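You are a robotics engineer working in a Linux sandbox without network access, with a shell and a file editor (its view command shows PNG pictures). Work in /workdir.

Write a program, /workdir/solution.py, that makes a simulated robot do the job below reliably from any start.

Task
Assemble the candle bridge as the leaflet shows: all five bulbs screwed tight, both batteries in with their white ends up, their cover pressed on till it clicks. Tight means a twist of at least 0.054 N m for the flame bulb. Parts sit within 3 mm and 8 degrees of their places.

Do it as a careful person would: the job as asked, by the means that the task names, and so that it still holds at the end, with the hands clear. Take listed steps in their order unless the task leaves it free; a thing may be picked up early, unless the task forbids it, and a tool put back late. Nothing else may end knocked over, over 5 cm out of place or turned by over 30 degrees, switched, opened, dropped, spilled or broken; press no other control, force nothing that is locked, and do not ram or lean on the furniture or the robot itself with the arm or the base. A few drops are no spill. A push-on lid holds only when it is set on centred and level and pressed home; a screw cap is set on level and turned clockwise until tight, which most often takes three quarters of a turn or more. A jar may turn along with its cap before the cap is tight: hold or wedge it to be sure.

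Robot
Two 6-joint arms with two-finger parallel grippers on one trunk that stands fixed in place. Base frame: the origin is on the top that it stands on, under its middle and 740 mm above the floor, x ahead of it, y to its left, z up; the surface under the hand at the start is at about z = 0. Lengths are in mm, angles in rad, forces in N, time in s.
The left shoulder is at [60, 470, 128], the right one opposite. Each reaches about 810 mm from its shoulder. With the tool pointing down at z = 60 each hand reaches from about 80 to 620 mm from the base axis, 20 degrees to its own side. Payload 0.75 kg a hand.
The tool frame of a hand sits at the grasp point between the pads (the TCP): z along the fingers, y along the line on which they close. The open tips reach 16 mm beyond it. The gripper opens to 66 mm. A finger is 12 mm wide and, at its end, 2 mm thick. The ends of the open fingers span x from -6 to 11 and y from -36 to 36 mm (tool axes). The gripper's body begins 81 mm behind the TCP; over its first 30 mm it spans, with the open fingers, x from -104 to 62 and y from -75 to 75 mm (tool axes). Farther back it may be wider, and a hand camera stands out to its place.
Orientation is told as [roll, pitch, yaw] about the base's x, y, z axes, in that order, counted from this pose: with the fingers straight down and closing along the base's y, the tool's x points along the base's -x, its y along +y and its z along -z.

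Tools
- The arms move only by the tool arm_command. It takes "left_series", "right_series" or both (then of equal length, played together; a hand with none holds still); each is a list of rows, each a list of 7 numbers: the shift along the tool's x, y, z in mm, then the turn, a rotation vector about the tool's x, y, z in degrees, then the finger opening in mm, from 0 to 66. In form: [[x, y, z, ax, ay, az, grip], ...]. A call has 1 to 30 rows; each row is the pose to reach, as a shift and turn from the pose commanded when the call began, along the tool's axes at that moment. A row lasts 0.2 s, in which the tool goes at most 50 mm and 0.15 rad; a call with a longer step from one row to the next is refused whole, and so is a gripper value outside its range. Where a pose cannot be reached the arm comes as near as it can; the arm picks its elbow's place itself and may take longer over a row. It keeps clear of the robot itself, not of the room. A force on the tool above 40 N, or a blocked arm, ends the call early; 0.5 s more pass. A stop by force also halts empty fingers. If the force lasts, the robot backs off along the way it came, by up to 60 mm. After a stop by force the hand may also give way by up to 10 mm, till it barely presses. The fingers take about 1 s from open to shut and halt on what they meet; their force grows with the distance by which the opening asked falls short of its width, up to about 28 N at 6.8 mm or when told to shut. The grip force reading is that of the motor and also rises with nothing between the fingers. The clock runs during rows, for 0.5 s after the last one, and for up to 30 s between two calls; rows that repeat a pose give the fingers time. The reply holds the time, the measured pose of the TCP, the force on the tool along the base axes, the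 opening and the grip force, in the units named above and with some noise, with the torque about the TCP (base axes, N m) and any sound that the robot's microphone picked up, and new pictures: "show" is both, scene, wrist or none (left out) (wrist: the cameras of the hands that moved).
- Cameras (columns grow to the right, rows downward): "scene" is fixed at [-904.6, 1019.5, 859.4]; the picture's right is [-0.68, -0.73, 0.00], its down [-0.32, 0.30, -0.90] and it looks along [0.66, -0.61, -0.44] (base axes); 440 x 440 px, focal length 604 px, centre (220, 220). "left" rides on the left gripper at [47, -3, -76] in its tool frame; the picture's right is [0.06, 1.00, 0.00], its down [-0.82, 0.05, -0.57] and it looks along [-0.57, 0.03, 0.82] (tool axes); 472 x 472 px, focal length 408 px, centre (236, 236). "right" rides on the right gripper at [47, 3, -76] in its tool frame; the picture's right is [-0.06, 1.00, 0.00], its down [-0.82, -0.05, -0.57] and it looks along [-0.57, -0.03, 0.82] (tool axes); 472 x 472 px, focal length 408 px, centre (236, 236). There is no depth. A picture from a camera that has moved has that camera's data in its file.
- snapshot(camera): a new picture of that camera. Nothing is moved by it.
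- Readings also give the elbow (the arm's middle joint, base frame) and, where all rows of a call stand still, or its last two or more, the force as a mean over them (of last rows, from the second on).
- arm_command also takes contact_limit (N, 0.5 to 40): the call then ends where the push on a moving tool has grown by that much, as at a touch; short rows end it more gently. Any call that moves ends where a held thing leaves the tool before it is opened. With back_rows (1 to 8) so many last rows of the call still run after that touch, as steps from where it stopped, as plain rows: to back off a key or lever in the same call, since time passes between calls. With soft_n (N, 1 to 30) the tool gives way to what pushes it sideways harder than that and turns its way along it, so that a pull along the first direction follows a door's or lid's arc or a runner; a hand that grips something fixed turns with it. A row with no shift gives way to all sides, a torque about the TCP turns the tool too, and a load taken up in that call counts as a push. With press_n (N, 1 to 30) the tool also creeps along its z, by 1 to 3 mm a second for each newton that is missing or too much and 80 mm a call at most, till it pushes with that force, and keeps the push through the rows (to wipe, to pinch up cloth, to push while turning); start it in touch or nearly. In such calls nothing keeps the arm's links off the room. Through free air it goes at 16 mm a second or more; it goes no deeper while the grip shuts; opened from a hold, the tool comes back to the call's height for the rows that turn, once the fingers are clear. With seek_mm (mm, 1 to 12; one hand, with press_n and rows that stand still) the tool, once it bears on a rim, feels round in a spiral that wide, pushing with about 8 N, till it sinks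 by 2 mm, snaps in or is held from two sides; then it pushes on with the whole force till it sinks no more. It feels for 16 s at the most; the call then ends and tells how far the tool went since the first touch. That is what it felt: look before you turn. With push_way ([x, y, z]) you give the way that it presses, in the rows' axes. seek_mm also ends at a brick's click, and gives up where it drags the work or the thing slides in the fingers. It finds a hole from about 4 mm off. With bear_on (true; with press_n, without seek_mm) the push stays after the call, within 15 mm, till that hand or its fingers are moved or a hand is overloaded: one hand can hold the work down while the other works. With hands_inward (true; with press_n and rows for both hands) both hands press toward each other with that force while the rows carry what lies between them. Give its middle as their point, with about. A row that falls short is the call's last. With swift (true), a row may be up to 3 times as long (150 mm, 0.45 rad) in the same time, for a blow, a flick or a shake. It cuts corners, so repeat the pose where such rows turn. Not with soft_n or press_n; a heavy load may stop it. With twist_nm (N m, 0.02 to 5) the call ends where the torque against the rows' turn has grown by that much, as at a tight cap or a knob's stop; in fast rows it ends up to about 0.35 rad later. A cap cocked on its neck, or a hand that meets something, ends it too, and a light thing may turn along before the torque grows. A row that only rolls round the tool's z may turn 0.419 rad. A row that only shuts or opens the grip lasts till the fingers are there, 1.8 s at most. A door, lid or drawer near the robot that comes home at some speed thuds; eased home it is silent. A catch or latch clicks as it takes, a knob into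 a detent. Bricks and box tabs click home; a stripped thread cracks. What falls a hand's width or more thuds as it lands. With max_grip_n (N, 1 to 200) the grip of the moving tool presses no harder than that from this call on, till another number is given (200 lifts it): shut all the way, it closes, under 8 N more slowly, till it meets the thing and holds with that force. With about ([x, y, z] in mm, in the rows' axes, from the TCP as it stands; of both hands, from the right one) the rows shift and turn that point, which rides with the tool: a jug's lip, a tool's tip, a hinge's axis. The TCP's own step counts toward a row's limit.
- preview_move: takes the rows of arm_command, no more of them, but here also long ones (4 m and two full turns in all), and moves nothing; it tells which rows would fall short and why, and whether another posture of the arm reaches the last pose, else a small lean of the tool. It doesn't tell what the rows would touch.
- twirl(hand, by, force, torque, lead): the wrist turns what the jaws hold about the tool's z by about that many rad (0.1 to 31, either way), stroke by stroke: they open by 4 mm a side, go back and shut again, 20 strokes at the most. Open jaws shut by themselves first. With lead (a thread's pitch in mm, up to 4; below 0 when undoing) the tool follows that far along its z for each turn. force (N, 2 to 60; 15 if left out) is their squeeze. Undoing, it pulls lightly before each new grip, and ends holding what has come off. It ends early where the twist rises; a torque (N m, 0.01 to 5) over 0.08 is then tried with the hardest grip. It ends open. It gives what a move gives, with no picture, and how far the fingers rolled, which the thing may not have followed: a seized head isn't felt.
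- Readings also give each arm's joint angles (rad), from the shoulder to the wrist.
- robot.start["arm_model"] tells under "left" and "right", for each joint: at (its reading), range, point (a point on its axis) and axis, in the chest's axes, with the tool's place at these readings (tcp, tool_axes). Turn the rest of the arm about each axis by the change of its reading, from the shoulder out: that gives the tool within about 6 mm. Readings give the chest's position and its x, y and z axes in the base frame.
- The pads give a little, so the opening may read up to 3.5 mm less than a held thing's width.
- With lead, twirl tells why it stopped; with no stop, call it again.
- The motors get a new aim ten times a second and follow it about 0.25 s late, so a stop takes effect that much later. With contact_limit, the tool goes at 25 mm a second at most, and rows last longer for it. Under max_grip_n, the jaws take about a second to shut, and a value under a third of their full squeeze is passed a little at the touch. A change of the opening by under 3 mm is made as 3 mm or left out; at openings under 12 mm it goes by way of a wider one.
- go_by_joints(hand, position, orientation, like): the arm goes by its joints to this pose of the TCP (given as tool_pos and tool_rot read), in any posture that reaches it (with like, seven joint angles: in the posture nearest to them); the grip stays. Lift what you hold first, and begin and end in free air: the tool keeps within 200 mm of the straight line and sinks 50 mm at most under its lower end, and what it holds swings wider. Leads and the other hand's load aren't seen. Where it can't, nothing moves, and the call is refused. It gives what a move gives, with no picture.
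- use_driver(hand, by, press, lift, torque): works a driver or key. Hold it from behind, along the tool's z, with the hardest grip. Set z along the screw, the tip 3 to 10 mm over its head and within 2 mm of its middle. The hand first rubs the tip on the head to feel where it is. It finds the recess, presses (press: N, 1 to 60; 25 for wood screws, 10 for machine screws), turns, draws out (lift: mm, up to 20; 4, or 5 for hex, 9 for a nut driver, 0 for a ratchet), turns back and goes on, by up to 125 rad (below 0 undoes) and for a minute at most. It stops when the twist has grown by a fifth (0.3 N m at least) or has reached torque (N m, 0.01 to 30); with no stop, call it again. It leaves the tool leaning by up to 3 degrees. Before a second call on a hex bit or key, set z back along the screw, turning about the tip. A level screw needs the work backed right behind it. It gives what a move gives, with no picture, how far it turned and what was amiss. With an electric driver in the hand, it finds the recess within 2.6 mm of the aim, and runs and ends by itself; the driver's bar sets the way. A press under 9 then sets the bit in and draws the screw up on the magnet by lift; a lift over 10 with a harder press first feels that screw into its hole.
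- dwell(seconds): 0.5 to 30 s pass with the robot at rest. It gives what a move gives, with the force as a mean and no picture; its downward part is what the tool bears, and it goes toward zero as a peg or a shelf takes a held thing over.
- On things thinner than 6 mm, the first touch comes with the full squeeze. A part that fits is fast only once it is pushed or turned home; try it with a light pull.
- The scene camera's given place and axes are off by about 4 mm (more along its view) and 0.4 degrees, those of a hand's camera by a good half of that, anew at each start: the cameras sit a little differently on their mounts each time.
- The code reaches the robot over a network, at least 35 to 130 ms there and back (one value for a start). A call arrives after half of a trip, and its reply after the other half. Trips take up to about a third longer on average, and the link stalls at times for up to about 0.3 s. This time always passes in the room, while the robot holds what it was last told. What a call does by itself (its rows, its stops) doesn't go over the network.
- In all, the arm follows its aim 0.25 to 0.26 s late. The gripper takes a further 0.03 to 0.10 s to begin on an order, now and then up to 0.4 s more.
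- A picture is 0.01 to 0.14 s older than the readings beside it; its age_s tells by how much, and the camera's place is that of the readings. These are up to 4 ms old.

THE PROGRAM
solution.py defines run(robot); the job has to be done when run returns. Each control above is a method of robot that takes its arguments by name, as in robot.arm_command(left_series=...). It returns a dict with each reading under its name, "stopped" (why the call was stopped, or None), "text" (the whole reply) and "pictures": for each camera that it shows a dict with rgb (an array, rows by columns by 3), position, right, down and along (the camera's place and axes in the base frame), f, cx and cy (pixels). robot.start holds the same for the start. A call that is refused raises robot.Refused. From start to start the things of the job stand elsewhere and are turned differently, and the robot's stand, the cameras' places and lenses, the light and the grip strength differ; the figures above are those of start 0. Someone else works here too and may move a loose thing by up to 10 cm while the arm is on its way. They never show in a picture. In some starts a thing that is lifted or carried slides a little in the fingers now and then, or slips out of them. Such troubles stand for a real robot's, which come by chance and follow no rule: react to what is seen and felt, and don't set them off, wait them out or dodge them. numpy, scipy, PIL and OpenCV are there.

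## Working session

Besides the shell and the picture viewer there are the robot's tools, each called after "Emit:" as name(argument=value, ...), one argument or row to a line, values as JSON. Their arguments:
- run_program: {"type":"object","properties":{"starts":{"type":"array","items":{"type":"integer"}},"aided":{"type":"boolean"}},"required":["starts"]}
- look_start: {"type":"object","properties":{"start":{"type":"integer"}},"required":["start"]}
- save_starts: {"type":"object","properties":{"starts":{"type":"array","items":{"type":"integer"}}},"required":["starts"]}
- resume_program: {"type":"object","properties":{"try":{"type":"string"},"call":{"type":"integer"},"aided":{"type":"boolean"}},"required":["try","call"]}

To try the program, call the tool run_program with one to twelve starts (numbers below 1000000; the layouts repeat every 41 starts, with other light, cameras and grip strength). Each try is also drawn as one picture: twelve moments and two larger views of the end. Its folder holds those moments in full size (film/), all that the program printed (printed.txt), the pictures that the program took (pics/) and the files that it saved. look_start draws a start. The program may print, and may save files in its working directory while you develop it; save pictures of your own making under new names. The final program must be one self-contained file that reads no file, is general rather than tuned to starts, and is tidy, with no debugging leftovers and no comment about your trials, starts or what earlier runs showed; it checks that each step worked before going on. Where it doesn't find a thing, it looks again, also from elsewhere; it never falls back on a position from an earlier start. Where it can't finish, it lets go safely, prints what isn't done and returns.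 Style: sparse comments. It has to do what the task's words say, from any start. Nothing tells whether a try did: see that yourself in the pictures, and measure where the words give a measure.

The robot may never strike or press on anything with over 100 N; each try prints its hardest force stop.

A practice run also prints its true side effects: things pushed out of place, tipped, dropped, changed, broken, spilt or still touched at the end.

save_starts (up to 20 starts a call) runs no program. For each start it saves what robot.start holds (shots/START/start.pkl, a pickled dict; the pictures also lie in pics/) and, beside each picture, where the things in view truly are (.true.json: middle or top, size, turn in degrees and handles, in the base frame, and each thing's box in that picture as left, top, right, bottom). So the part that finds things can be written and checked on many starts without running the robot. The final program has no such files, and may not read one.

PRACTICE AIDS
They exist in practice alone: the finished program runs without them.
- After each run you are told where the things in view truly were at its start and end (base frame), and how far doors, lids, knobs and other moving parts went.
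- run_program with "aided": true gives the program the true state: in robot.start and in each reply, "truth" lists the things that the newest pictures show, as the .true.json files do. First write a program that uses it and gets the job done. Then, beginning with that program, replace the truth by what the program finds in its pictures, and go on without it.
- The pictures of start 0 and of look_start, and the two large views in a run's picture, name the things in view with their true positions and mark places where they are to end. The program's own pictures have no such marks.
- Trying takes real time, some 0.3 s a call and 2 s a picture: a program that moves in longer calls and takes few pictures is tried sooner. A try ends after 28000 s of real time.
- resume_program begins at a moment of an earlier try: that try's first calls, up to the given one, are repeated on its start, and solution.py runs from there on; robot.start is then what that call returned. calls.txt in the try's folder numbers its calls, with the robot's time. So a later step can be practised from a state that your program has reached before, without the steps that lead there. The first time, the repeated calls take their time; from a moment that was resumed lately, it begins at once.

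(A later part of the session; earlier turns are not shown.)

Emit:
run_program(
  starts=[615,619,623,627,631,635,639,643,647,651],
)

```text
start 615: the program ran to its end; ended at 1342 s after 690 calls; force stops 0; side effects: none; picture: runs/055_start615/film.png
truly, at the start (base frame, mm): candle bridge middle [213.0, -21.0, 64.0], turned -23.0 degrees; candle collar middle [127.0, 204.0, 14.0], turned -168.0 degrees; candle sleeve middle [400.0, 220.0, 32.0], turned -13.0 degrees; candle collar middle [54.0, 263.0, 7.0], turned 93.0 degrees; candle sleeve middle [398.0, 345.0, 32.0], turned 56.0 degrees; candle sleeve middle [258.0, 341.0, 32.0], turned -66.0 degrees; candle collar middle [294.0, 156.0, 15.0], turned -54.0 degrees; candle sleeve middle [350.0, 325.0, 32.0], turned -90.0 degrees; candle collar middle [247.0, 248.0, 15.0], turned 47.0 degrees; candle sleeve middle [207.0, 177.0, 32.0], turned -102.0 degrees; battery middle [251.0, -220.0, 25.0], turned -24.0 degrees; flame bulb middle [109.0, -181.0, 9.0], turned -176.0 degrees; flame bulb middle [371.0, -456.0, 34.0], turned 33.0 degrees; flame bulb middle [307.0, -238.0, 34.0], turned 54.0 degrees; battery cover middle [307.0, -466.0, 22.0], turned -164.0 degrees; bridge leaflet middle [530.0, -55.0, 133.0], turned -90.0 degrees
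truly, at the end (base frame, mm): candle bridge middle [234.0, -33.0, 64.0], turned -163.0 degrees; candle collar middle [296.0, -45.0, 55.0], turned -76.0 degrees; candle sleeve middle [350.0, -29.0, 67.0], turned -72.0 degrees; candle collar middle [242.0, -61.0, 73.0], turned 3.0 degrees; candle sleeve middle [135.0, -93.0, 67.0], turned -50.0 degrees; candle collar middle [189.0, -77.0, 55.0], turned -168.0 degrees; candle sleeve middle [242.0, -61.0, 103.0], turned 104.0 degrees; candle collar middle [136.0, -93.0, 37.0], turned -22.0 degrees; candle sleeve middle [189.0, -78.0, 85.0], turned 12.0 degrees; candle collar middle [350.0, -30.0, 37.0], turned -155.0 degrees; candle sleeve middle [296.0, -45.0, 85.0], turned 143.0 degrees; flame bulb middle [189.0, -77.0, 127.0], turned 35.0 degrees; flame bulb middle [350.0, -29.0, 109.0], turned 121.0 degrees; flame bulb middle [242.0, -61.0, 145.0], turned 119.0 degrees; flame bulb middle [135.0, -93.0, 109.0], turned -49.0 degrees; flame bulb middle [296.0, -45.0, 127.0], turned 82.0 degrees
Setback: no collar can be taken.
The candle bridge is assembled.

start 619: the program ran to its end; ended at 1245 s after 639 calls; force stops 0; side effects: none; picture: runs/055_start619/film.png
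truly, at the start (base frame, mm): candle bridge middle [334.0, 12.0, 64.0], turned 165.0 degrees; candle sleeve middle [469.0, 336.0, 32.0], turned 21.0 degrees; candle collar middle [268.0, 207.0, 15.0], turned -12.0 degrees; candle sleeve middle [349.0, 466.0, 11.0], turned -2.0 degrees; candle collar middle [217.0, 277.0, 11.0], turned -14.0 degrees; candle sleeve middle [415.0, 417.0, 32.0], turned 44.0 degrees; candle collar middle [527.0, 340.0, 15.0], turned 127.0 degrees; candle sleeve middle [402.0, 369.0, 32.0], turned -124.0 degrees; candle collar middle [354.0, 223.0, 15.0], turned -167.0 degrees; candle sleeve middle [499.0, 277.0, 32.0], turned -63.0 degrees; battery middle [500.0, -371.0, 33.0], turned 151.0 degrees; battery middle [403.0, -201.0, 33.0], turned -114.0 degrees; flame bulb middle [202.0, -253.0, 26.0], turned -26.0 degrees; flame bulb middle [222.0, -372.0, 26.0], turned -157.0 degrees; battery cover middle [505.0, -298.0, 22.0], turned 171.0 degrees; parts board middle [380.0, 300.0, 12.0], turned -90.0 degrees
truly, at the end (base frame, mm): candle bridge middle [241.0, -32.0, 64.0], turned -167.0 degrees; candle collar middle [248.0, -62.0, 73.0], turned 36.0 degrees; candle sleeve middle [302.0, -49.0, 85.0], turned -75.0 degrees; candle collar middle [139.0, -87.0, 37.0], turned 134.0 degrees; candle sleeve middle [248.0, -62.0, 103.0], turned 122.0 degrees; candle collar middle [303.0, -49.0, 55.0], turned -131.0 degrees; candle sleeve middle [139.0, -87.0, 67.0], turned 46.0 degrees; candle collar middle [193.0, -74.0, 55.0], turned -99.0 degrees; candle sleeve middle [194.0, -74.0, 85.0], turned -60.0 degrees; candle collar middle [358.0, -36.0, 37.0], turned -28.0 degrees; candle sleeve middle [358.0, -36.0, 67.0], turned -112.0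 degrees; flame bulb middle [194.0, -74.0, 127.0], turned 16.0 degrees; flame bulb middle [139.0, -86.0, 109.0], turned -56.0 degrees; flame bulb middle [248.0, -61.0, 145.0], turned -145.0 degrees; flame bulb middle [357.0, -36.0, 109.0], turned 89.0 degrees; flame bulb middle [303.0, -48.0, 127.0], turned 119.0 degrees
The candle bridge is assembled.

start 623: the program ran to its end; ended at 1250 s after 670 calls; force stops 0; side effects: none; picture: runs/055_start623/film.png
truly, at the start (base frame, mm): candle bridge middle [343.0, -16.0, 64.0], turned 10.0 degrees; candle sleeve middle [317.0, 176.0, 32.0], turned 161.0 degrees; candle collar middle [233.0, 353.0, 15.0], turned -55.0 degrees; candle sleeve middle [485.0, 340.0, 32.0], turned 92.0 degrees; candle collar middle [218.0, 282.0, 11.0], turned 73.0 degrees; candle sleeve middle [346.0, 412.0, 32.0], turned -94.0 degrees; candle collar middle [510.0, 245.0, 15.0], turned -91.0 degrees; candle sleeve middle [495.0, 463.0, 11.0], turned -176.0 degrees; candle collar middle [403.0, 310.0, 15.0], turned 115.0 degrees; candle sleeve middle [427.0, 396.0, 32.0], turned 28.0 degrees; battery middle [340.0, -354.0, 33.0], turned -32.0 degrees; battery middle [422.0, -390.0, 33.0], turned 70.0 degrees; flame bulb middle [234.0, -227.0, 34.0], turned 175.0 degrees; flame bulb middle [262.0, -323.0, 34.0], turned -40.0 degrees; flame bulb middle [212.0, -272.0, 26.0], turned -18.0 degrees; flame bulb middle [489.0, -419.0, 34.0], turned 111.0 degrees
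truly, at the end (base frame, mm): candle bridge middle [234.0, -27.0, 64.0], turned -164.0 degrees; candle collar middle [297.0, -41.0, 55.0], turned -145.0 degrees; candle sleeve middle [135.0, -88.0, 67.0], turned 115.0 degrees; candle collar middle [189.0, -72.0, 55.0], turned 152.0 degrees; candle sleeve middle [350.0, -25.0, 67.0], turned 31.0 degrees; candle collar middle [242.0, -56.0, 73.0], turned -149.0 degrees; candle sleeve middle [297.0, -41.0, 85.0], turned 5.0 degrees; candle collar middle [135.0, -88.0, 37.0], turned -108.0 degrees; candle sleeve middle [243.0, -56.0, 103.0], turned -9.0 degrees; candle collar middle [351.0, -25.0, 37.0], turned 135.0 degrees; candle sleeve middle [189.0, -72.0, 85.0], turned -170.0 degrees; flame bulb middle [135.0, -87.0, 109.0], turned 42.0 degrees; flame bulb middle [296.0, -40.0, 127.0], turned -20.0 degrees; flame bulb middle [189.0, -71.0, 127.0], turned -15.0 degrees; flame bulb middle [350.0, -25.0, 109.0], turned 126.0 degrees; flame bulb middle [243.0, -56.0, 145.0], turned -71.0 degrees
The candle bridge is assembled.

start 627: the program ran to its end; ended at 913 s after 423 calls; force stops 0; side effects: none; picture: runs/055_start627/film.png
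truly, at the start (base frame, mm): candle bridge middle [241.0, 32.0, 64.0], turned 126.0 degrees; candle collar middle [245.0, 265.0, 15.0], turned -90.0 degrees; candle sleeve middle [351.0, 183.0, 11.0], turned -180.0 degrees; candle collar middle [165.0, 362.0, 11.0], turned -32.0 degrees; candle sleeve middle [514.0, 281.0, 11.0], turned -91.0 degrees; candle collar middle [174.0, 245.0, 13.0], turned 57.0 degrees; candle sleeve middle [387.0, 396.0, 32.0], turned -136.0 degrees; candle collar middle [344.0, 479.0, 15.0], turned 23.0 degrees; candle sleeve middle [414.0, 295.0, 32.0], turned -75.0 degrees; candle sleeve middle [323.0, 256.0, 32.0], turned -73.0 degrees; battery middle [298.0, -397.0, 25.0], turned 90.0 degrees; battery middle [313.0, -267.0, 33.0], turned -110.0 degrees; flame bulb middle [190.0, -268.0, 34.0], turned 153.0 degrees; flame bulb middle [194.0, -158.0, 34.0], turned -149.0 degrees; flame bulb middle [219.0, -315.0, 34.0], turned 118.0 degrees; flame bulb middle [357.0, -239.0, 34.0], turned 155.0 degrees
truly, at the end (base frame, mm): candle bridge middle [228.0, -43.0, 64.0], turned -167.0 degrees; candle collar middle [126.0, -97.0, 37.0], turned 67.0 degrees; candle sleeve middle [180.0, -85.0, 85.0], turned 122.0 degrees; candle collar middle [235.0, -72.0, 73.0], turned 116.0 degrees; candle sleeve middle [235.0, -73.0, 103.0], turned -111.0 degrees; candle collar middle [181.0, -86.0, 55.0], turned -113.0 degrees; candle sleeve middle [290.0, -61.0, 85.0], turned 65.0 degrees; candle collar middle [344.0, -48.0, 37.0], turned 68.0 degrees; candle sleeve middle [126.0, -98.0, 67.0], turned -128.0 degrees; candle collar middle [290.0, -61.0, 55.0], turned 72.0 degrees; candle sleeve middle [344.0, -48.0, 67.0], turned 115.0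 degrees; flame bulb middle [190.0, -268.0, 34.0], turned 153.0 degrees; flame bulb middle [344.0, -47.0, 109.0], turned 86.0 degrees; flame bulb middle [219.0, -315.0, 34.0], turned 118.0 degrees; flame bulb middle [357.0, -239.0, 34.0], turned 155.0 degrees; flame bulb middle [126.0, -98.0, 113.0], turned 159.0 degrees
Setback: out of reach.
Setback: out of reach.
Setback: out of reach.
Setback: out of reach.
Setback: out of reach.
Setback: out of reach.
Setback: out of reach.
Setback: out of reach.
Setback: out of reach.
Setback: out of reach.
Setback: out of reach.
Setback: out of reach.
Setback: out of reach.
Setback: out of reach.
Setback: out of reach.
Setback: out of reach.
Setback: out of reach.
Setback: out of reach.
Setback: out of reach.
Setback: out of reach.
Stopped: out of reach.
Not fitted: bulb (4).

start 631: the program ran to its end; ended at 1354 s after 704 calls; force stops 0; side effects: none; picture: runs/055_start631/film.png
truly, at the start (base frame, mm): candle bridge middle [235.0, -45.0, 64.0], turned 130.0 degrees; candle collar middle [195.0, 165.0, 15.0], turned -90.0 degrees; candle sleeve middle [404.0, 416.0, 11.0], turned -180.0 degrees; candle collar middle [127.0, 195.0, 14.0], turned 72.0 degrees; candle sleeve middle [356.0, 371.0, 32.0], turned 31.0 degrees; candle sleeve middle [393.0, 206.0, 32.0], turned 45.0 degrees; candle collar middle [263.0, 181.0, 15.0], turned -156.0 degrees; candle sleeve middle [386.0, 152.0, 32.0], turned -64.0 degrees; candle collar middle [214.0, 278.0, 15.0], turned -124.0 degrees; candle sleeve middle [330.0, 200.0, 32.0], turned 89.0 degrees; battery middle [278.0, -414.0, 33.0], turned 135.0 degrees; battery middle [426.0, -336.0, 33.0], turned 129.0 degrees; flame bulb middle [257.0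, -480.0, 34.0], turned 78.0 degrees; flame bulb middle [334.0, -173.0, 9.0], turned 166.0 degrees; battery cover middle [341.0, -439.0, 22.0], turned -94.0 degrees; bridge leaflet middle [530.0, -55.0, 133.0], turned -90.0 degrees
truly, at the end (base frame, mm): candle bridge middle [234.0, -33.0, 64.0], turned -164.0 degrees; candle collar middle [135.0, -93.0, 37.0], turned 178.0 degrees; candle sleeve middle [242.0, -62.0, 103.0], turned 14.0 degrees; candle collar middle [188.0, -77.0, 55.0], turned -105.0 degrees; candle sleeve middle [296.0, -46.0, 85.0], turned -144.0 degrees; candle collar middle [242.0, -61.0, 73.0], turned 106.0 degrees; candle sleeve middle [135.0, -93.0, 67.0], turned -19.0 degrees; candle collar middle [350.0, -31.0, 37.0], turned 48.0 degrees; candle collar middle [296.0, -46.0, 55.0], turned 143.0 degrees; candle sleeve middle [189.0, -77.0, 85.0], turned 163.0 degrees; flame bulb middle [350.0, -31.0, 109.0], turned -115.0 degrees; flame bulb middle [242.0, -62.0, 145.0], turned -177.0 degrees; flame bulb middle [134.0, -93.0, 109.0], turned -1.0 degrees; flame bulb middle [188.0, -77.0, 127.0], turned 5.0 degrees; battery cover middle [224.0, 2.0, 56.0], turned -165.0 degrees; parts board middle [280.0, -360.0, 12.0], turned -90.0 degrees
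The candle bridge is assembled.

start 635: the program ran to its end; ended at 1312 s after 678 calls; force stops 0; side effects: none; picture: runs/055_start635/film.png
truly, at the start (base frame, mm): candle bridge middle [361.0, 3.0, 64.0], turned 138.0 degrees; candle collar middle [176.0, 198.0, 7.0], turned -157.0 degrees; candle sleeve middle [513.0, 274.0, 32.0], turned 135.0 degrees; candle collar middle [234.0, 389.0, 15.0], turned -47.0 degrees; candle sleeve middle [370.0, 284.0, 32.0], turned -11.0 degrees; candle collar middle [295.0, 365.0, 15.0], turned -90.0 degrees; candle sleeve middle [501.0, 322.0, 32.0], turned -143.0 degrees; candle collar middle [387.0, 219.0, 15.0], turned -116.0 degrees; candle sleeve middle [350.0, 389.0, 32.0], turned -21.0 degrees; candle collar middle [533.0, 403.0, 14.0], turned 99.0 degrees; candle sleeve middle [342.0, 142.0, 11.0], turned -1.0 degrees; battery middle [480.0, -150.0, 7.0], turned 179.0 degrees; battery middle [337.0, -186.0, 33.0], turned -79.0 degrees; flame bulb middle [267.0, -173.0, 26.0], turned -46.0 degrees; flame bulb middle [255.0, -290.0, 34.0], turned -160.0 degrees; flame bulb middle [220.0, -337.0, 26.0], turned -119.0 degrees
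truly, at the end (base frame, mm): candle bridge middle [243.0, -32.0, 64.0], turned -166.0 degrees; candle collar middle [142.0, -88.0, 37.0], turned 3.0 degrees; candle sleeve middle [142.0, -88.0, 67.0], turned 71.0 degrees; candle collar middle [250.0, -61.0, 73.0], turned 86.0 degrees; candle sleeve middle [305.0, -47.0, 85.0], turned -120.0 degrees; candle collar middle [305.0, -48.0, 55.0], turned 60.0 degrees; candle sleeve middle [359.0, -35.0, 67.0], turned -173.0 degrees; candle collar middle [359.0, -34.0, 37.0], turned -16.0 degrees; candle sleeve middle [196.0, -75.0, 85.0], turned 141.0 degrees; candle collar middle [196.0, -74.0, 55.0], turned 71.0 degrees; candle sleeve middle [251.0, -62.0, 103.0], turned 56.0 degrees; flame bulb middle [359.0, -34.0, 109.0], turned -36.0 degrees; flame bulb middle [305.0, -48.0, 127.0], turned -134.0 degrees; flame bulb middle [250.0, -61.0, 145.0], turned -128.0 degrees; flame bulb middle [196.0, -75.0, 127.0], turned -5.0 degrees; flame bulb middle [142.0, -88.0, 109.0], turned -38.0 degrees
Setback: stopped in row 6 (right hand): the held thing left the tool; the commanded pose is now the measured one.
The candle bridge is assembled.

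start 639: the program ran to its end; ended at 1306 s after 657 calls; force stops 0; side effects: none; picture: runs/055_start639/film.png
truly, at the start (base frame, mm): candle bridge middle [233.0, -11.0, 64.0], turned -155.0 degrees; candle collar middle [66.0, 267.0, 7.0], turned -163.0 degrees; candle sleeve middle [408.0, 338.0, 32.0], turned 10.0 degrees; candle collar middle [196.0, 171.0, 15.0], turned 150.0 degrees; candle sleeve middle [328.0, 381.0, 32.0], turned -5.0 degrees; candle sleeve middle [326.0, 326.0, 32.0], turned 44.0 degrees; candle collar middle [269.0, 323.0, 15.0], turned 178.0 degrees; candle sleeve middle [271.0, 468.0, 11.0], turned 0.0 degrees; candle collar middle [217.0, 433.0, 14.0], turned 29.0 degrees; candle sleeve middle [379.0, 266.0, 32.0], turned -28.0 degrees; battery middle [408.0, -412.0, 33.0], turned 175.0 degrees; battery middle [399.0, -332.0, 33.0], turned -10.0 degrees; flame bulb middle [194.0, -489.0, 9.0], turned 8.0 degrees; flame bulb middle [180.0, -199.0, 34.0], turned 39.0 degrees; flame bulb middle [125.0, -337.0, 26.0], turned -135.0 degrees; flame bulb middle [246.0, -421.0, 34.0], turned -130.0 degrees
truly, at the end (base frame, mm): candle bridge middle [231.0, -32.0, 64.0], turned -164.0 degrees; candle collar middle [186.0, -76.0, 55.0], turned -52.0 degrees; candle sleeve middle [347.0, -31.0, 67.0], turned 99.0 degrees; candle collar middle [347.0, -31.0, 37.0], turned -154.0 degrees; candle sleeve middle [185.0, -75.0, 85.0], turned 68.0 degrees; candle collar middle [293.0, -45.0, 55.0], turned 14.0 degrees; candle sleeve middle [293.0, -46.0, 85.0], turned -170.0 degrees; candle collar middle [132.0, -91.0, 37.0], turned 106.0 degrees; candle sleeve middle [239.0, -61.0, 103.0], turned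 -160.0 degrees; candle collar middle [239.0, -61.0, 73.0], turned 169.0 degrees; candle sleeve middle [132.0, -90.0, 67.0], turned -98.0 degrees; flame bulb middle [131.0, -91.0, 109.0], turned 0.0 degrees; flame bulb middle [185.0, -76.0, 127.0], turned -8.0 degrees; flame bulb middle [347.0, -30.0, 109.0], turned -164.0 degrees; battery cover middle [221.0, 3.0, 56.0], turned -164.0 degrees; parts board middle [280.0, -310.0, 12.0], turned -90.0 degrees
Setback: the collar is not where it was.
The candle bridge is assembled.

start 643: the program ran to its end; ended at 1237 s after 634 calls; force stops 0; side effects: none; picture: runs/055_start643/film.png
truly, at the start (base frame, mm): candle bridge middle [295.0, -15.0, 64.0], turned 53.0 degrees; candle collar middle [295.0, 215.0, 15.0], turned -90.0 degrees; candle sleeve middle [427.0, 304.0, 32.0], turned -48.0 degrees; candle collar middle [235.0, 196.0, 15.0], turned 123.0 degrees; candle sleeve middle [347.0, 220.0, 32.0], turned 14.0 degrees; candle collar middle [233.0, 284.0, 15.0], turned -42.0 degrees; candle sleeve middle [562.0, 311.0, 11.0], turned 92.0 degrees; candle collar middle [350.0, 329.0, 15.0], turned -5.0 degrees; candle sleeve middle [306.0, 425.0, 32.0], turned 52.0 degrees; candle sleeve middle [407.0, 345.0, 32.0], turned 105.0 degrees; battery middle [407.0, -375.0, 33.0], turned -51.0 degrees; battery middle [509.0, -250.0, 33.0], turned 25.0 degrees; flame bulb middle [246.0, -351.0, 34.0], turned 54.0 degrees; flame bulb middle [201.0, -353.0, 26.0], turned -67.0 degrees; flame bulb middle [239.0, -240.0, 34.0], turned 16.0 degrees; flame bulb middle [397.0, -281.0, 34.0], turned 123.0 degrees
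truly, at the end (base frame, mm): candle bridge middle [254.0, -82.0, 64.0], turned 17.0 degrees; candle collar middle [191.0, -71.0, 55.0], turned 64.0 degrees; candle sleeve middle [191.0, -71.0, 85.0], turned -6.0 degrees; candle collar middle [351.0, -21.0, 37.0], turned -93.0 degrees; candle sleeve middle [138.0, -88.0, 67.0], turned -23.0 degrees; candle collar middle [244.0, -54.0, 73.0], turned -159.0 degrees; candle sleeve middle [245.0, -54.0, 103.0], turned -166.0 degrees; candle collar middle [298.0, -38.0, 55.0], turned 38.0 degrees; candle sleeve middle [297.0, -37.0, 85.0], turned 158.0 degrees; candle collar middle [138.0, -88.0, 37.0], turned 10.0 degrees; candle sleeve middle [352.0, -20.0, 67.0], turned 129.0 degrees; flame bulb middle [298.0, -37.0, 127.0], turned 68.0 degrees; flame bulb middle [245.0, -54.0, 145.0], turned -48.0 degrees; flame bulb middle [191.0, -70.0, 127.0], turned 12.0 degrees; flame bulb middle [351.0, -20.0, 109.0], turned -19.0 degrees; flame bulb middle [138.0, -87.0, 109.0], turned 174.0 degrees
The candle bridge is assembled.

start 647: the program ran to its end; ended at 1257 s after 657 calls; force stops 0; side effects: none; picture: runs/055_start647/film.png
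truly, at the start (base frame, mm): candle bridge middle [256.0, -45.0, 64.0], turned -162.0 degrees; candle sleeve middle [213.0, 151.0, 32.0], turned 152.0 degrees; candle collar middle [140.0, 181.0, 15.0], turned 128.0 degrees; candle sleeve middle [406.0, 92.0, 11.0], turned 179.0 degrees; candle collar middle [191.0, 360.0, 15.0], turned 3.0 degrees; candle sleeve middle [376.0, 306.0, 32.0], turned -4.0 degrees; candle collar middle [412.0, 247.0, 15.0], turned -125.0 degrees; candle sleeve middle [316.0, 166.0, 32.0], turned -162.0 degrees; candle collar middle [393.0, 362.0, 15.0], turned -60.0 degrees; candle sleeve middle [335.0, 420.0, 11.0], turned 178.0 degrees; battery middle [386.0, -425.0, 33.0], turned -56.0 degrees; battery middle [390.0, -333.0, 33.0], turned 163.0 degrees; flame bulb middle [194.0, -438.0, 34.0], turned -27.0 degrees; flame bulb middle [300.0, -285.0, 34.0], turned 154.0 degrees; flame bulb middle [236.0, -380.0, 34.0], turned -60.0 degrees; battery cover middle [292.0, -438.0, 22.0], turned -72.0 degrees
truly, at the end (base frame, mm): candle bridge middle [238.0, -32.0, 64.0], turned -164.0 degrees; candle collar middle [247.0, -61.0, 73.0], turned 109.0 degrees; candle sleeve middle [138.0, -92.0, 67.0], turned 144.0 degrees; candle collar middle [300.0, -46.0, 55.0], turned -66.0 degrees; candle sleeve middle [354.0, -31.0, 67.0], turned -93.0 degrees; candle collar middle [193.0, -77.0, 55.0], turned -154.0 degrees; candle sleeve middle [193.0, -76.0, 85.0], turned 174.0 degrees; candle collar middle [354.0, -31.0, 37.0], turned -84.0 degrees; candle sleeve middle [300.0, -46.0, 85.0], turned 178.0 degrees; candle collar middle [139.0, -91.0, 37.0], turned -160.0 degrees; candle sleeve middle [246.0, -61.0, 103.0], turned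 37.0 degrees; flame bulb middle [192.0, -76.0, 127.0], turned 106.0 degrees; flame bulb middle [139.0, -91.0, 109.0], turned -138.0 degrees; battery cover middle [228.0, 3.0, 56.0], turned -164.0 degrees; parts board middle [280.0, -360.0, 12.0], turned -90.0 degrees; parts board middle [281.0, 249.0, 12.0], turned -90.0 degrees
The candle bridge is assembled.

start 651: the program ran to its end; ended at 1227 s after 661 calls; force stops 0; side effects: none; picture: runs/055_start651/film.png
truly, at the start (base frame, mm): candle bridge middle [316.0, 21.0, 64.0], turned -152.0 degrees; candle collar middle [231.0, 242.0, 15.0], turned 63.0 degrees; candle sleeve middle [510.0, 366.0, 32.0], turned 156.0 degrees; candle collar middle [295.0, 290.0, 15.0], turned -90.0 degrees; candle sleeve middle [529.0, 414.0, 32.0], turned -170.0 degrees; candle sleeve middle [461.0, 172.0, 32.0], turned 83.0 degrees; candle collar middle [539.0, 308.0, 12.0], turned 74.0 degrees; candle sleeve middle [408.0, 374.0, 32.0], turned 54.0 degrees; candle collar middle [325.0, 361.0, 15.0], turned -85.0 degrees; candle sleeve middle [396.0, 460.0, 11.0], turned -4.0 degrees; battery middle [384.0, -218.0, 33.0], turned -38.0 degrees; flame bulb middle [232.0, -277.0, 34.0], turned 133.0 degrees; flame bulb middle [231.0, -224.0, 17.0], turned -95.0 degrees; flame bulb middle [501.0, -325.0, 34.0], turned 96.0 degrees; battery cover middle [307.0, -432.0, 22.0], turned -49.0 degrees; parts board middle [368.0, -307.0, 12.0], turned -93.0 degrees
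truly, at the end (base frame, mm): candle bridge middle [238.0, -28.0, 64.0], turned -166.0 degrees; candle collar middle [300.0, -43.0, 55.0], turned -32.0 degrees; candle sleeve middle [300.0, -43.0, 85.0], turned 58.0 degrees; candle collar middle [355.0, -30.0, 37.0], turned 1.0 degrees; candle sleeve middle [192.0, -71.0, 85.0], turned 69.0 degrees; candle collar middle [192.0, -71.0, 55.0], turned -35.0 degrees; candle sleeve middle [354.0, -30.0, 67.0], turned 34.0 degrees; candle collar middle [246.0, -57.0, 73.0], turned 46.0 degrees; candle sleeve middle [138.0, -85.0, 67.0], turned -32.0 degrees; candle collar middle [137.0, -85.0, 37.0], turned 42.0 degrees; candle sleeve middle [246.0, -57.0, 103.0], turned 169.0 degrees; flame bulb middle [191.0, -71.0, 127.0], turned 131.0 degrees; flame bulb middle [246.0, -57.0, 145.0], turned -93.0 degrees; flame bulb middle [137.0, -84.0, 109.0], turned 43.0 degrees; flame bulb middle [354.0, -29.0, 109.0], turned 109.0 degrees; flame bulb middle [300.0, -43.0, 127.0], turned 96.0 degrees
Setback: the sleeve is not where it was.
The candle bridge is assembled.
```

View /workdir/runs/055_start627/film.png

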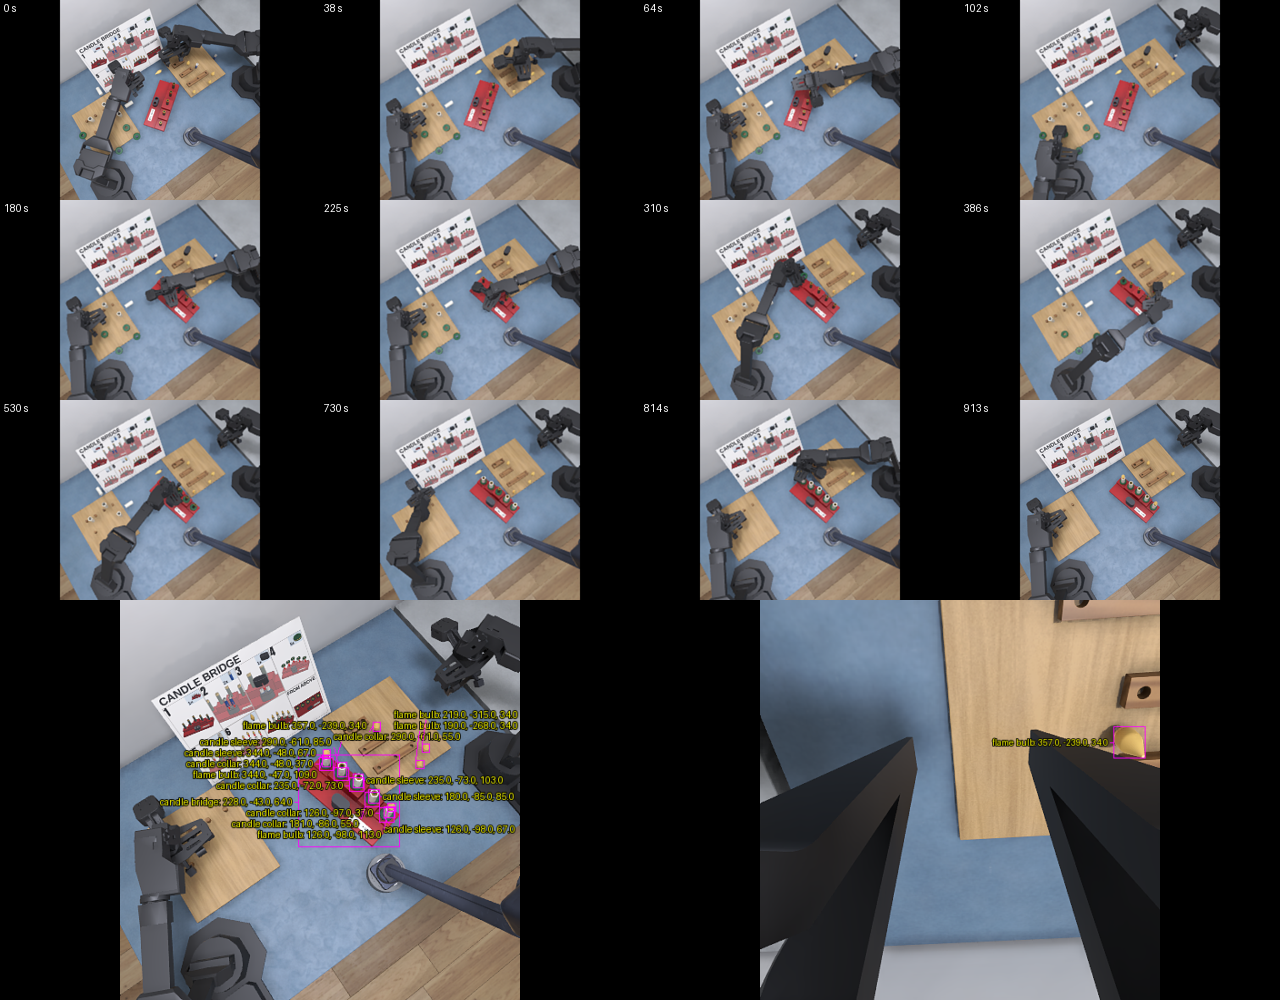

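```bash
cd /workdir && cat src/d_arm.py; tail -25 runs/055_start627/calls.txt
```

```text
# ------------------------------------------------------------------ motion

class Arm:
    """One arm, moved in true coordinates through its calibration."""

    def __init__(self, robot, side):
        self.robot, self.side = robot, side
        self.chain = Chain(side)
        self.calibrated, self.cast = False, np.zeros(3, np.float32)
        self.tune(np.zeros(15))
        self.opening, self.heard, self.fault = 66., '', None
        self.held = self.hold = self.grasp = None
        self.read(robot.start)
        self.command, self.ways = self.q + lead(self.q, 0), np.zeros(6)

    def tune(self, errors):
        """Set the joints' offsets, the camera's misfit on its mount and the shoulder's shift."""
        s = self.chain.sign
        self.errors, self.offsets, self.base = errors, errors[:6], errors[12:]
        self.mount = pose((47.1, 2.8 * s, -75.9), rz(.0599 * s) @ ry(-.6129) @ rz(PI / 2)) @ pose(errors[6:9], rot(errors[9:12]))

    def read(self, reply):
        self.reply = reply
        q = np.delete(np.array(reply[self.side + '_joint angles'], float), 2)
        T = pose(reply[self.side + '_tool_pos'],
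                 Rotation.from_euler('xyz', reply[self.side + '_tool_rot']).as_matrix() @ hand_turn(0))
        weight = np.repeat([.006, 1.], 3)
        A = np.vstack([self.chain.jacobian(q) * weight[:, None], np.eye(6)])
        b = np.r_[difference(T, self.chain.forward(q)) * weight, np.zeros(6)]
        self.q = q + np.linalg.lstsq(A, b, rcond=None)[0]
        self.width = reply[self.side + '_grip_width']
        self.force = np.array(reply[self.side + '_force'], float)
        self.twist = reply[self.side + '_ft_torque'][2]
        if reply.get('heard'):
            log('HEARD', reply['heard'])
            self.heard += reply['heard']

    def tool_at(self, q):
        return shifted(self.chain.forward(q + self.offsets), self.base)

    @property
    def tool(self):
        return self.tool_at(self.q)

    def joints_for(self, T, near=None):
        q = self.chain.inverse(shifted(T, -self.base), near)
        if q is None:
            return None
        q = q - self.offsets
        return q if ((q >= LIMITS[:, 0]) & (q <= LIMITS[:, 1])).all() else None

    def berth(self, T, opening):
        """About how much nearer to the arm's own foot the robot would let the hand go."""
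        q = self.joints_for(T)
        if q is None:
            return -np.inf
        P = apply(self.chain.forward(q), [(0, s * y, z) for y, z in ((5 + opening / 2, -15), (29, -100)) for s in (-1, 1)])
        return (norm(P - self.chain.shoulder * [1, 1, 0] - 47 * UP) - [130, 130, 170, 170]).min()

    def outward(self):
        return unit((self.tool[:3, 3] - self.chain.shoulder) * [1, 1, 0])

    def send(self, commands, **options):
        """Play joint commands as rows; tells whether they all ran."""
        show = options.pop('show', 'none')
        todo = list(commands)
        while todo:
            start = self.chain.forward(self.command)
            rows, last, q = [], start, self.command
            while todo and len(rows) < 30:
                for share in (1, .5, .25, .1, .03):
                    aim = q + (todo[0] - q) * share
                    T = self.chain.forward(aim)
                    step = inv(last) @ T
                    turn = rotvec(step[:3, :3])
                    rolls = norm(turn[:2]) < 1e-6 and norm(step[:3, 3]) < 1e-6
                    if norm(step[:3, 3]) < 47 and norm(turn) < (.41 if rolls else .147):
                        break
                row = inv(start) @ T
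                turn = rotvec(row[:3, :3])
                if norm(turn) > 2.6:
                    break
                rows.append([float(v) for v in np.r_[row[:3, 3], turn / DEG, self.opening].round(4)])
                last, q = T, aim
                if share == 1:
                    todo.pop(0)
            try:
                reply = self.robot.arm_command(**{self.side + '_series': rows}, show='none' if todo else show, **options)
            except self.robot.Refused as refusal:
                raise Trouble(str(refusal)) from refusal
            self.read(reply)
            self.command = q
            self.fault = reply['stopped'] or next((key for key in reply if 'out of reach' in key), None)
            if self.fault:
                log('STOP', self.side, self.fault, reply.get(self.fault), self.force)
                self.command = self.q + lead(self.q, 0)
                return False
        return True

    def follow(self, path, learn=1., rest=0, **options):
        """Take the joints along a path, one point a row. A share of the error that is left corrects later moves."""
        path = np.array(path)
        padded = np.vstack([self.q, self.q, path, path[-1]])
        ways = np.clip((padded[3:] - padded[:-3]) / (np.array([.03, .15, .12, .05, .05, .05]) * DEG), -1, 1)
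        commands = [q + lead(q, way) for q, way in zip(path, ways)]
        preload = self.q + lead(self.q, ways[0])
        if abs(preload - self.command).max() > .3 * DEG:
            commands.insert(0, preload)
        for way in ways:
            self.ways = np.where(abs(way) == 1, way, self.ways)
        if not self.send(commands + commands[-1:] * rest, **options):
            raise Trouble(self.fault)
        self.command = self.command - learn * np.clip(path[-1] - self.q, -.04, .04) * abs(ways[-1])

    def relax(self, **options):
        """Stop pushing and stay where the hand is."""
        self.send([self.q + lead(self.q, 0)], **options)

    def pushing(self, q, force):
        """The command with which the hand, blocked at q, pushes straight down with this force."""
        torques = self.chain.jacobian(q)[2] * -force
        return q + lead(q, np.clip(torques / 500, -1, 1)) + torques / STIFFNESS

    def line(self, A, B, step=6., near=None):
        """Joint path along a straight line, or None if a part of it is out of reach."""
        d = difference(B, A)
        n = int(max(norm(d[:3]) / step, norm(d[3:]) / min(.12, step / 100))) + 1
        path = [self.q if near is None else near]
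        for s in np.arange(1, n + 1) / n:
            path.append(self.joints_for(pose(A[:3, 3] + s * d[:3], rot(s * d[3:]) @ A[:3, :3]), path[-1]))
            if path[-1] is None:
                return None
        return path[1:]

    def move(self, T, step=6., learn=.5, rest=1, **options):
        path = self.line(self.tool, T, step)
        if path is None:
            raise Trouble('out of reach')
        self.follow(path, learn, rest, **options)

    def nudge(self, T, tip, step=2., learn=.7, **options):
        """A short move that is exact at this point of the tool: where the wrist can make up for them, the heavy joints do not turn back."""
        J = self.chain.jacobian(self.q + self.offsets)
        J[:3] += np.cross(J[3:].T, self.tool[:3, :3] @ tip).T
        error = difference(T @ pose(tip), self.tool @ pose(tip))
        weight, heavy = np.array([10, 10, 2, 60, 60, 60]), self.ways * [1, 1, 1, 0, 0, 0]
        A, b = np.vstack([J * weight[:, None], np.diag([60, 60, 10, 1, 1, 1])]), np.r_[error * weight, np.zeros(6)]
        change = lsq_linear(A, b, (np.where(heavy > 0, 0, -np.inf), np.where(heavy < 0, 0, np.inf)), 'bvls').x
        left = J @ change - error
        if left[2] > 1.2 or left[2] < -4 or norm(left[3:]) > 1.2 * DEG:
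            change = np.linalg.lstsq(A, b, rcond=None)[0]
        moving = abs(change) > .02 * DEG
        self.ways = np.where(moving, np.sign(change), self.ways)
        n, goal = int(norm(error[:3]) / step) + 1, self.q + change
        commands = [q + lead(q, self.ways * moving) for q in self.q + np.r_[1:n + 1, n][:, None] / n * change]
        if not self.send(commands, **options):
            raise Trouble(self.fault)
        self.command = self.command - learn * np.clip(goal - self.q, -.04, .04) * moving
        return difference(self.tool @ pose(tip), T @ pose(tip))

    def roll(self, turn, **options):
        """Turn the last joint alone; above 0 is clockwise, seen from behind the hand."""
        n = int(abs(turn) / .35) + 1
        if not self.send([self.command + np.eye(6)[5] * self.chain.sign * turn * k / n for k in range(1, n + 1)], **options):
            raise Trouble(self.fault)

    def paced(self, points, step=38.):
        """Rows along a chain of joint points, easing in and out."""
        points = np.array([self.q] + list(points))
        poses = [self.chain.forward(q) for q in points]
        gaps = np.array([difference(b, a) for a, b in zip(poses, poses[1:])])
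        cost = np.r_[0, np.cumsum(np.maximum(norm(gaps[:, :3]) / step, norm(gaps[:, 3:]) / .138) + 1e-6)]
        n = int(np.ceil(cost[-1] + 1.2))
        pace = np.ones(n)
        pace[0], pace[-1] = .5, .3
        at = np.cumsum(pace) / pace.sum() * cost[-1]
        return np.array([np.interp(at, cost, column) for column in points.T]).T

    def grip(self, opening, force=None, **options):
        self.opening = float(opening)
        if force:
            options['max_grip_n'] = force
        self.send([self.command], **options)

    def picture(self):
        if self.side not in self.reply.get('pictures', {}):
            self.send([self.command], show='wrist')
        return Picture(self, self.reply['pictures'][self.side])


ERRORS = np.r_[np.array([.7, .4, .5, 2.2, 1.4, 3.]) * DEG, 1.4, 1.4, 2.4, np.full(3, .2 * DEG), 3.3, 3., 1.3]


def fit_fingers(pictures):
    """Where the tool lies in the camera's frame, from the outlines of the open fingers."""
    arm = pictures[0].arm
    views = [(picture, arm.mount, np.zeros_like(picture.hidden)) for picture in pictures]
    fit = Fit(lambda eye: fingers_body(pictures[0].width), pose(), views, [2, 2, 2, .002, .002, .002],
              (25, 20, 16, 12, 9, 6, 4, 2.5, 2.5))
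    fit.tool = inv(arm.mount) @ fit.pose
    return fit


def calibrate(sightings, fingers):
    """Tune the arms so that their sightings of the bridge agree. Gives the bridge's pose and the worst misfit."""
    arms = list(fingers)
    middle = pose((0, 0, 50))
    scale = np.array([.3, .3, .4, .0015, .0015, .0015])
    weights = {arm: np.linalg.cholesky(fit.information * (fit.score > .6) / 20 + 1e-9 * np.eye(6)).T
               for arm, fit in fingers.items()}

    def misfit(z):
        for arm, errors in zip(arms, z[3:].reshape(-1, 15)):
            arm.tune(errors * ERRORS)
        bridge = pose((z[0], z[1], 0), rz(z[2])) @ middle
        return np.concatenate([difference(picture.camera @ seen @ middle, bridge) / scale for picture, seen in sightings]
                              + [weights[arm] @ difference(arm.mount @ fingers[arm].tool, pose()) for arm in arms] + [z[3:]])

    first = sightings[0][0].camera @ sightings[0][1]
    z = np.concatenate([first[:2, 3], [heading(first[:, 0])]] + [arm.errors / ERRORS for arm in arms])
    z = least_squares(misfit, z, loss='soft_l1', f_scale=3).x
    return pose((z[0], z[1], 0), rz(z[2])), abs(misfit(z)[:6 * len(sightings)]).max()


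399 855.0 s arm_command
400 855.8 s arm_command
401 856.5 s arm_command
402 857.5 s arm_command
403 859.9 s arm_command
404 870.2 s arm_command
405 874.0 s arm_command
406 875.9 s arm_command
407 877.2 s arm_command
408 879.0 s arm_command
409 880.5 s arm_command
410 881.7 s arm_command
411 883.7 s arm_command
412 889.6 s arm_command
413 891.1 s arm_command
414 893.8 s arm_command
415 896.1 s arm_command
416 897.5 s arm_command
417 899.2 s arm_command
418 900.0 s arm_command
419 901.2 s arm_command
420 902.1 s arm_command
421 904.3 s arm_command
422 907.7 s arm_command
423 912.8 s arm_command
```

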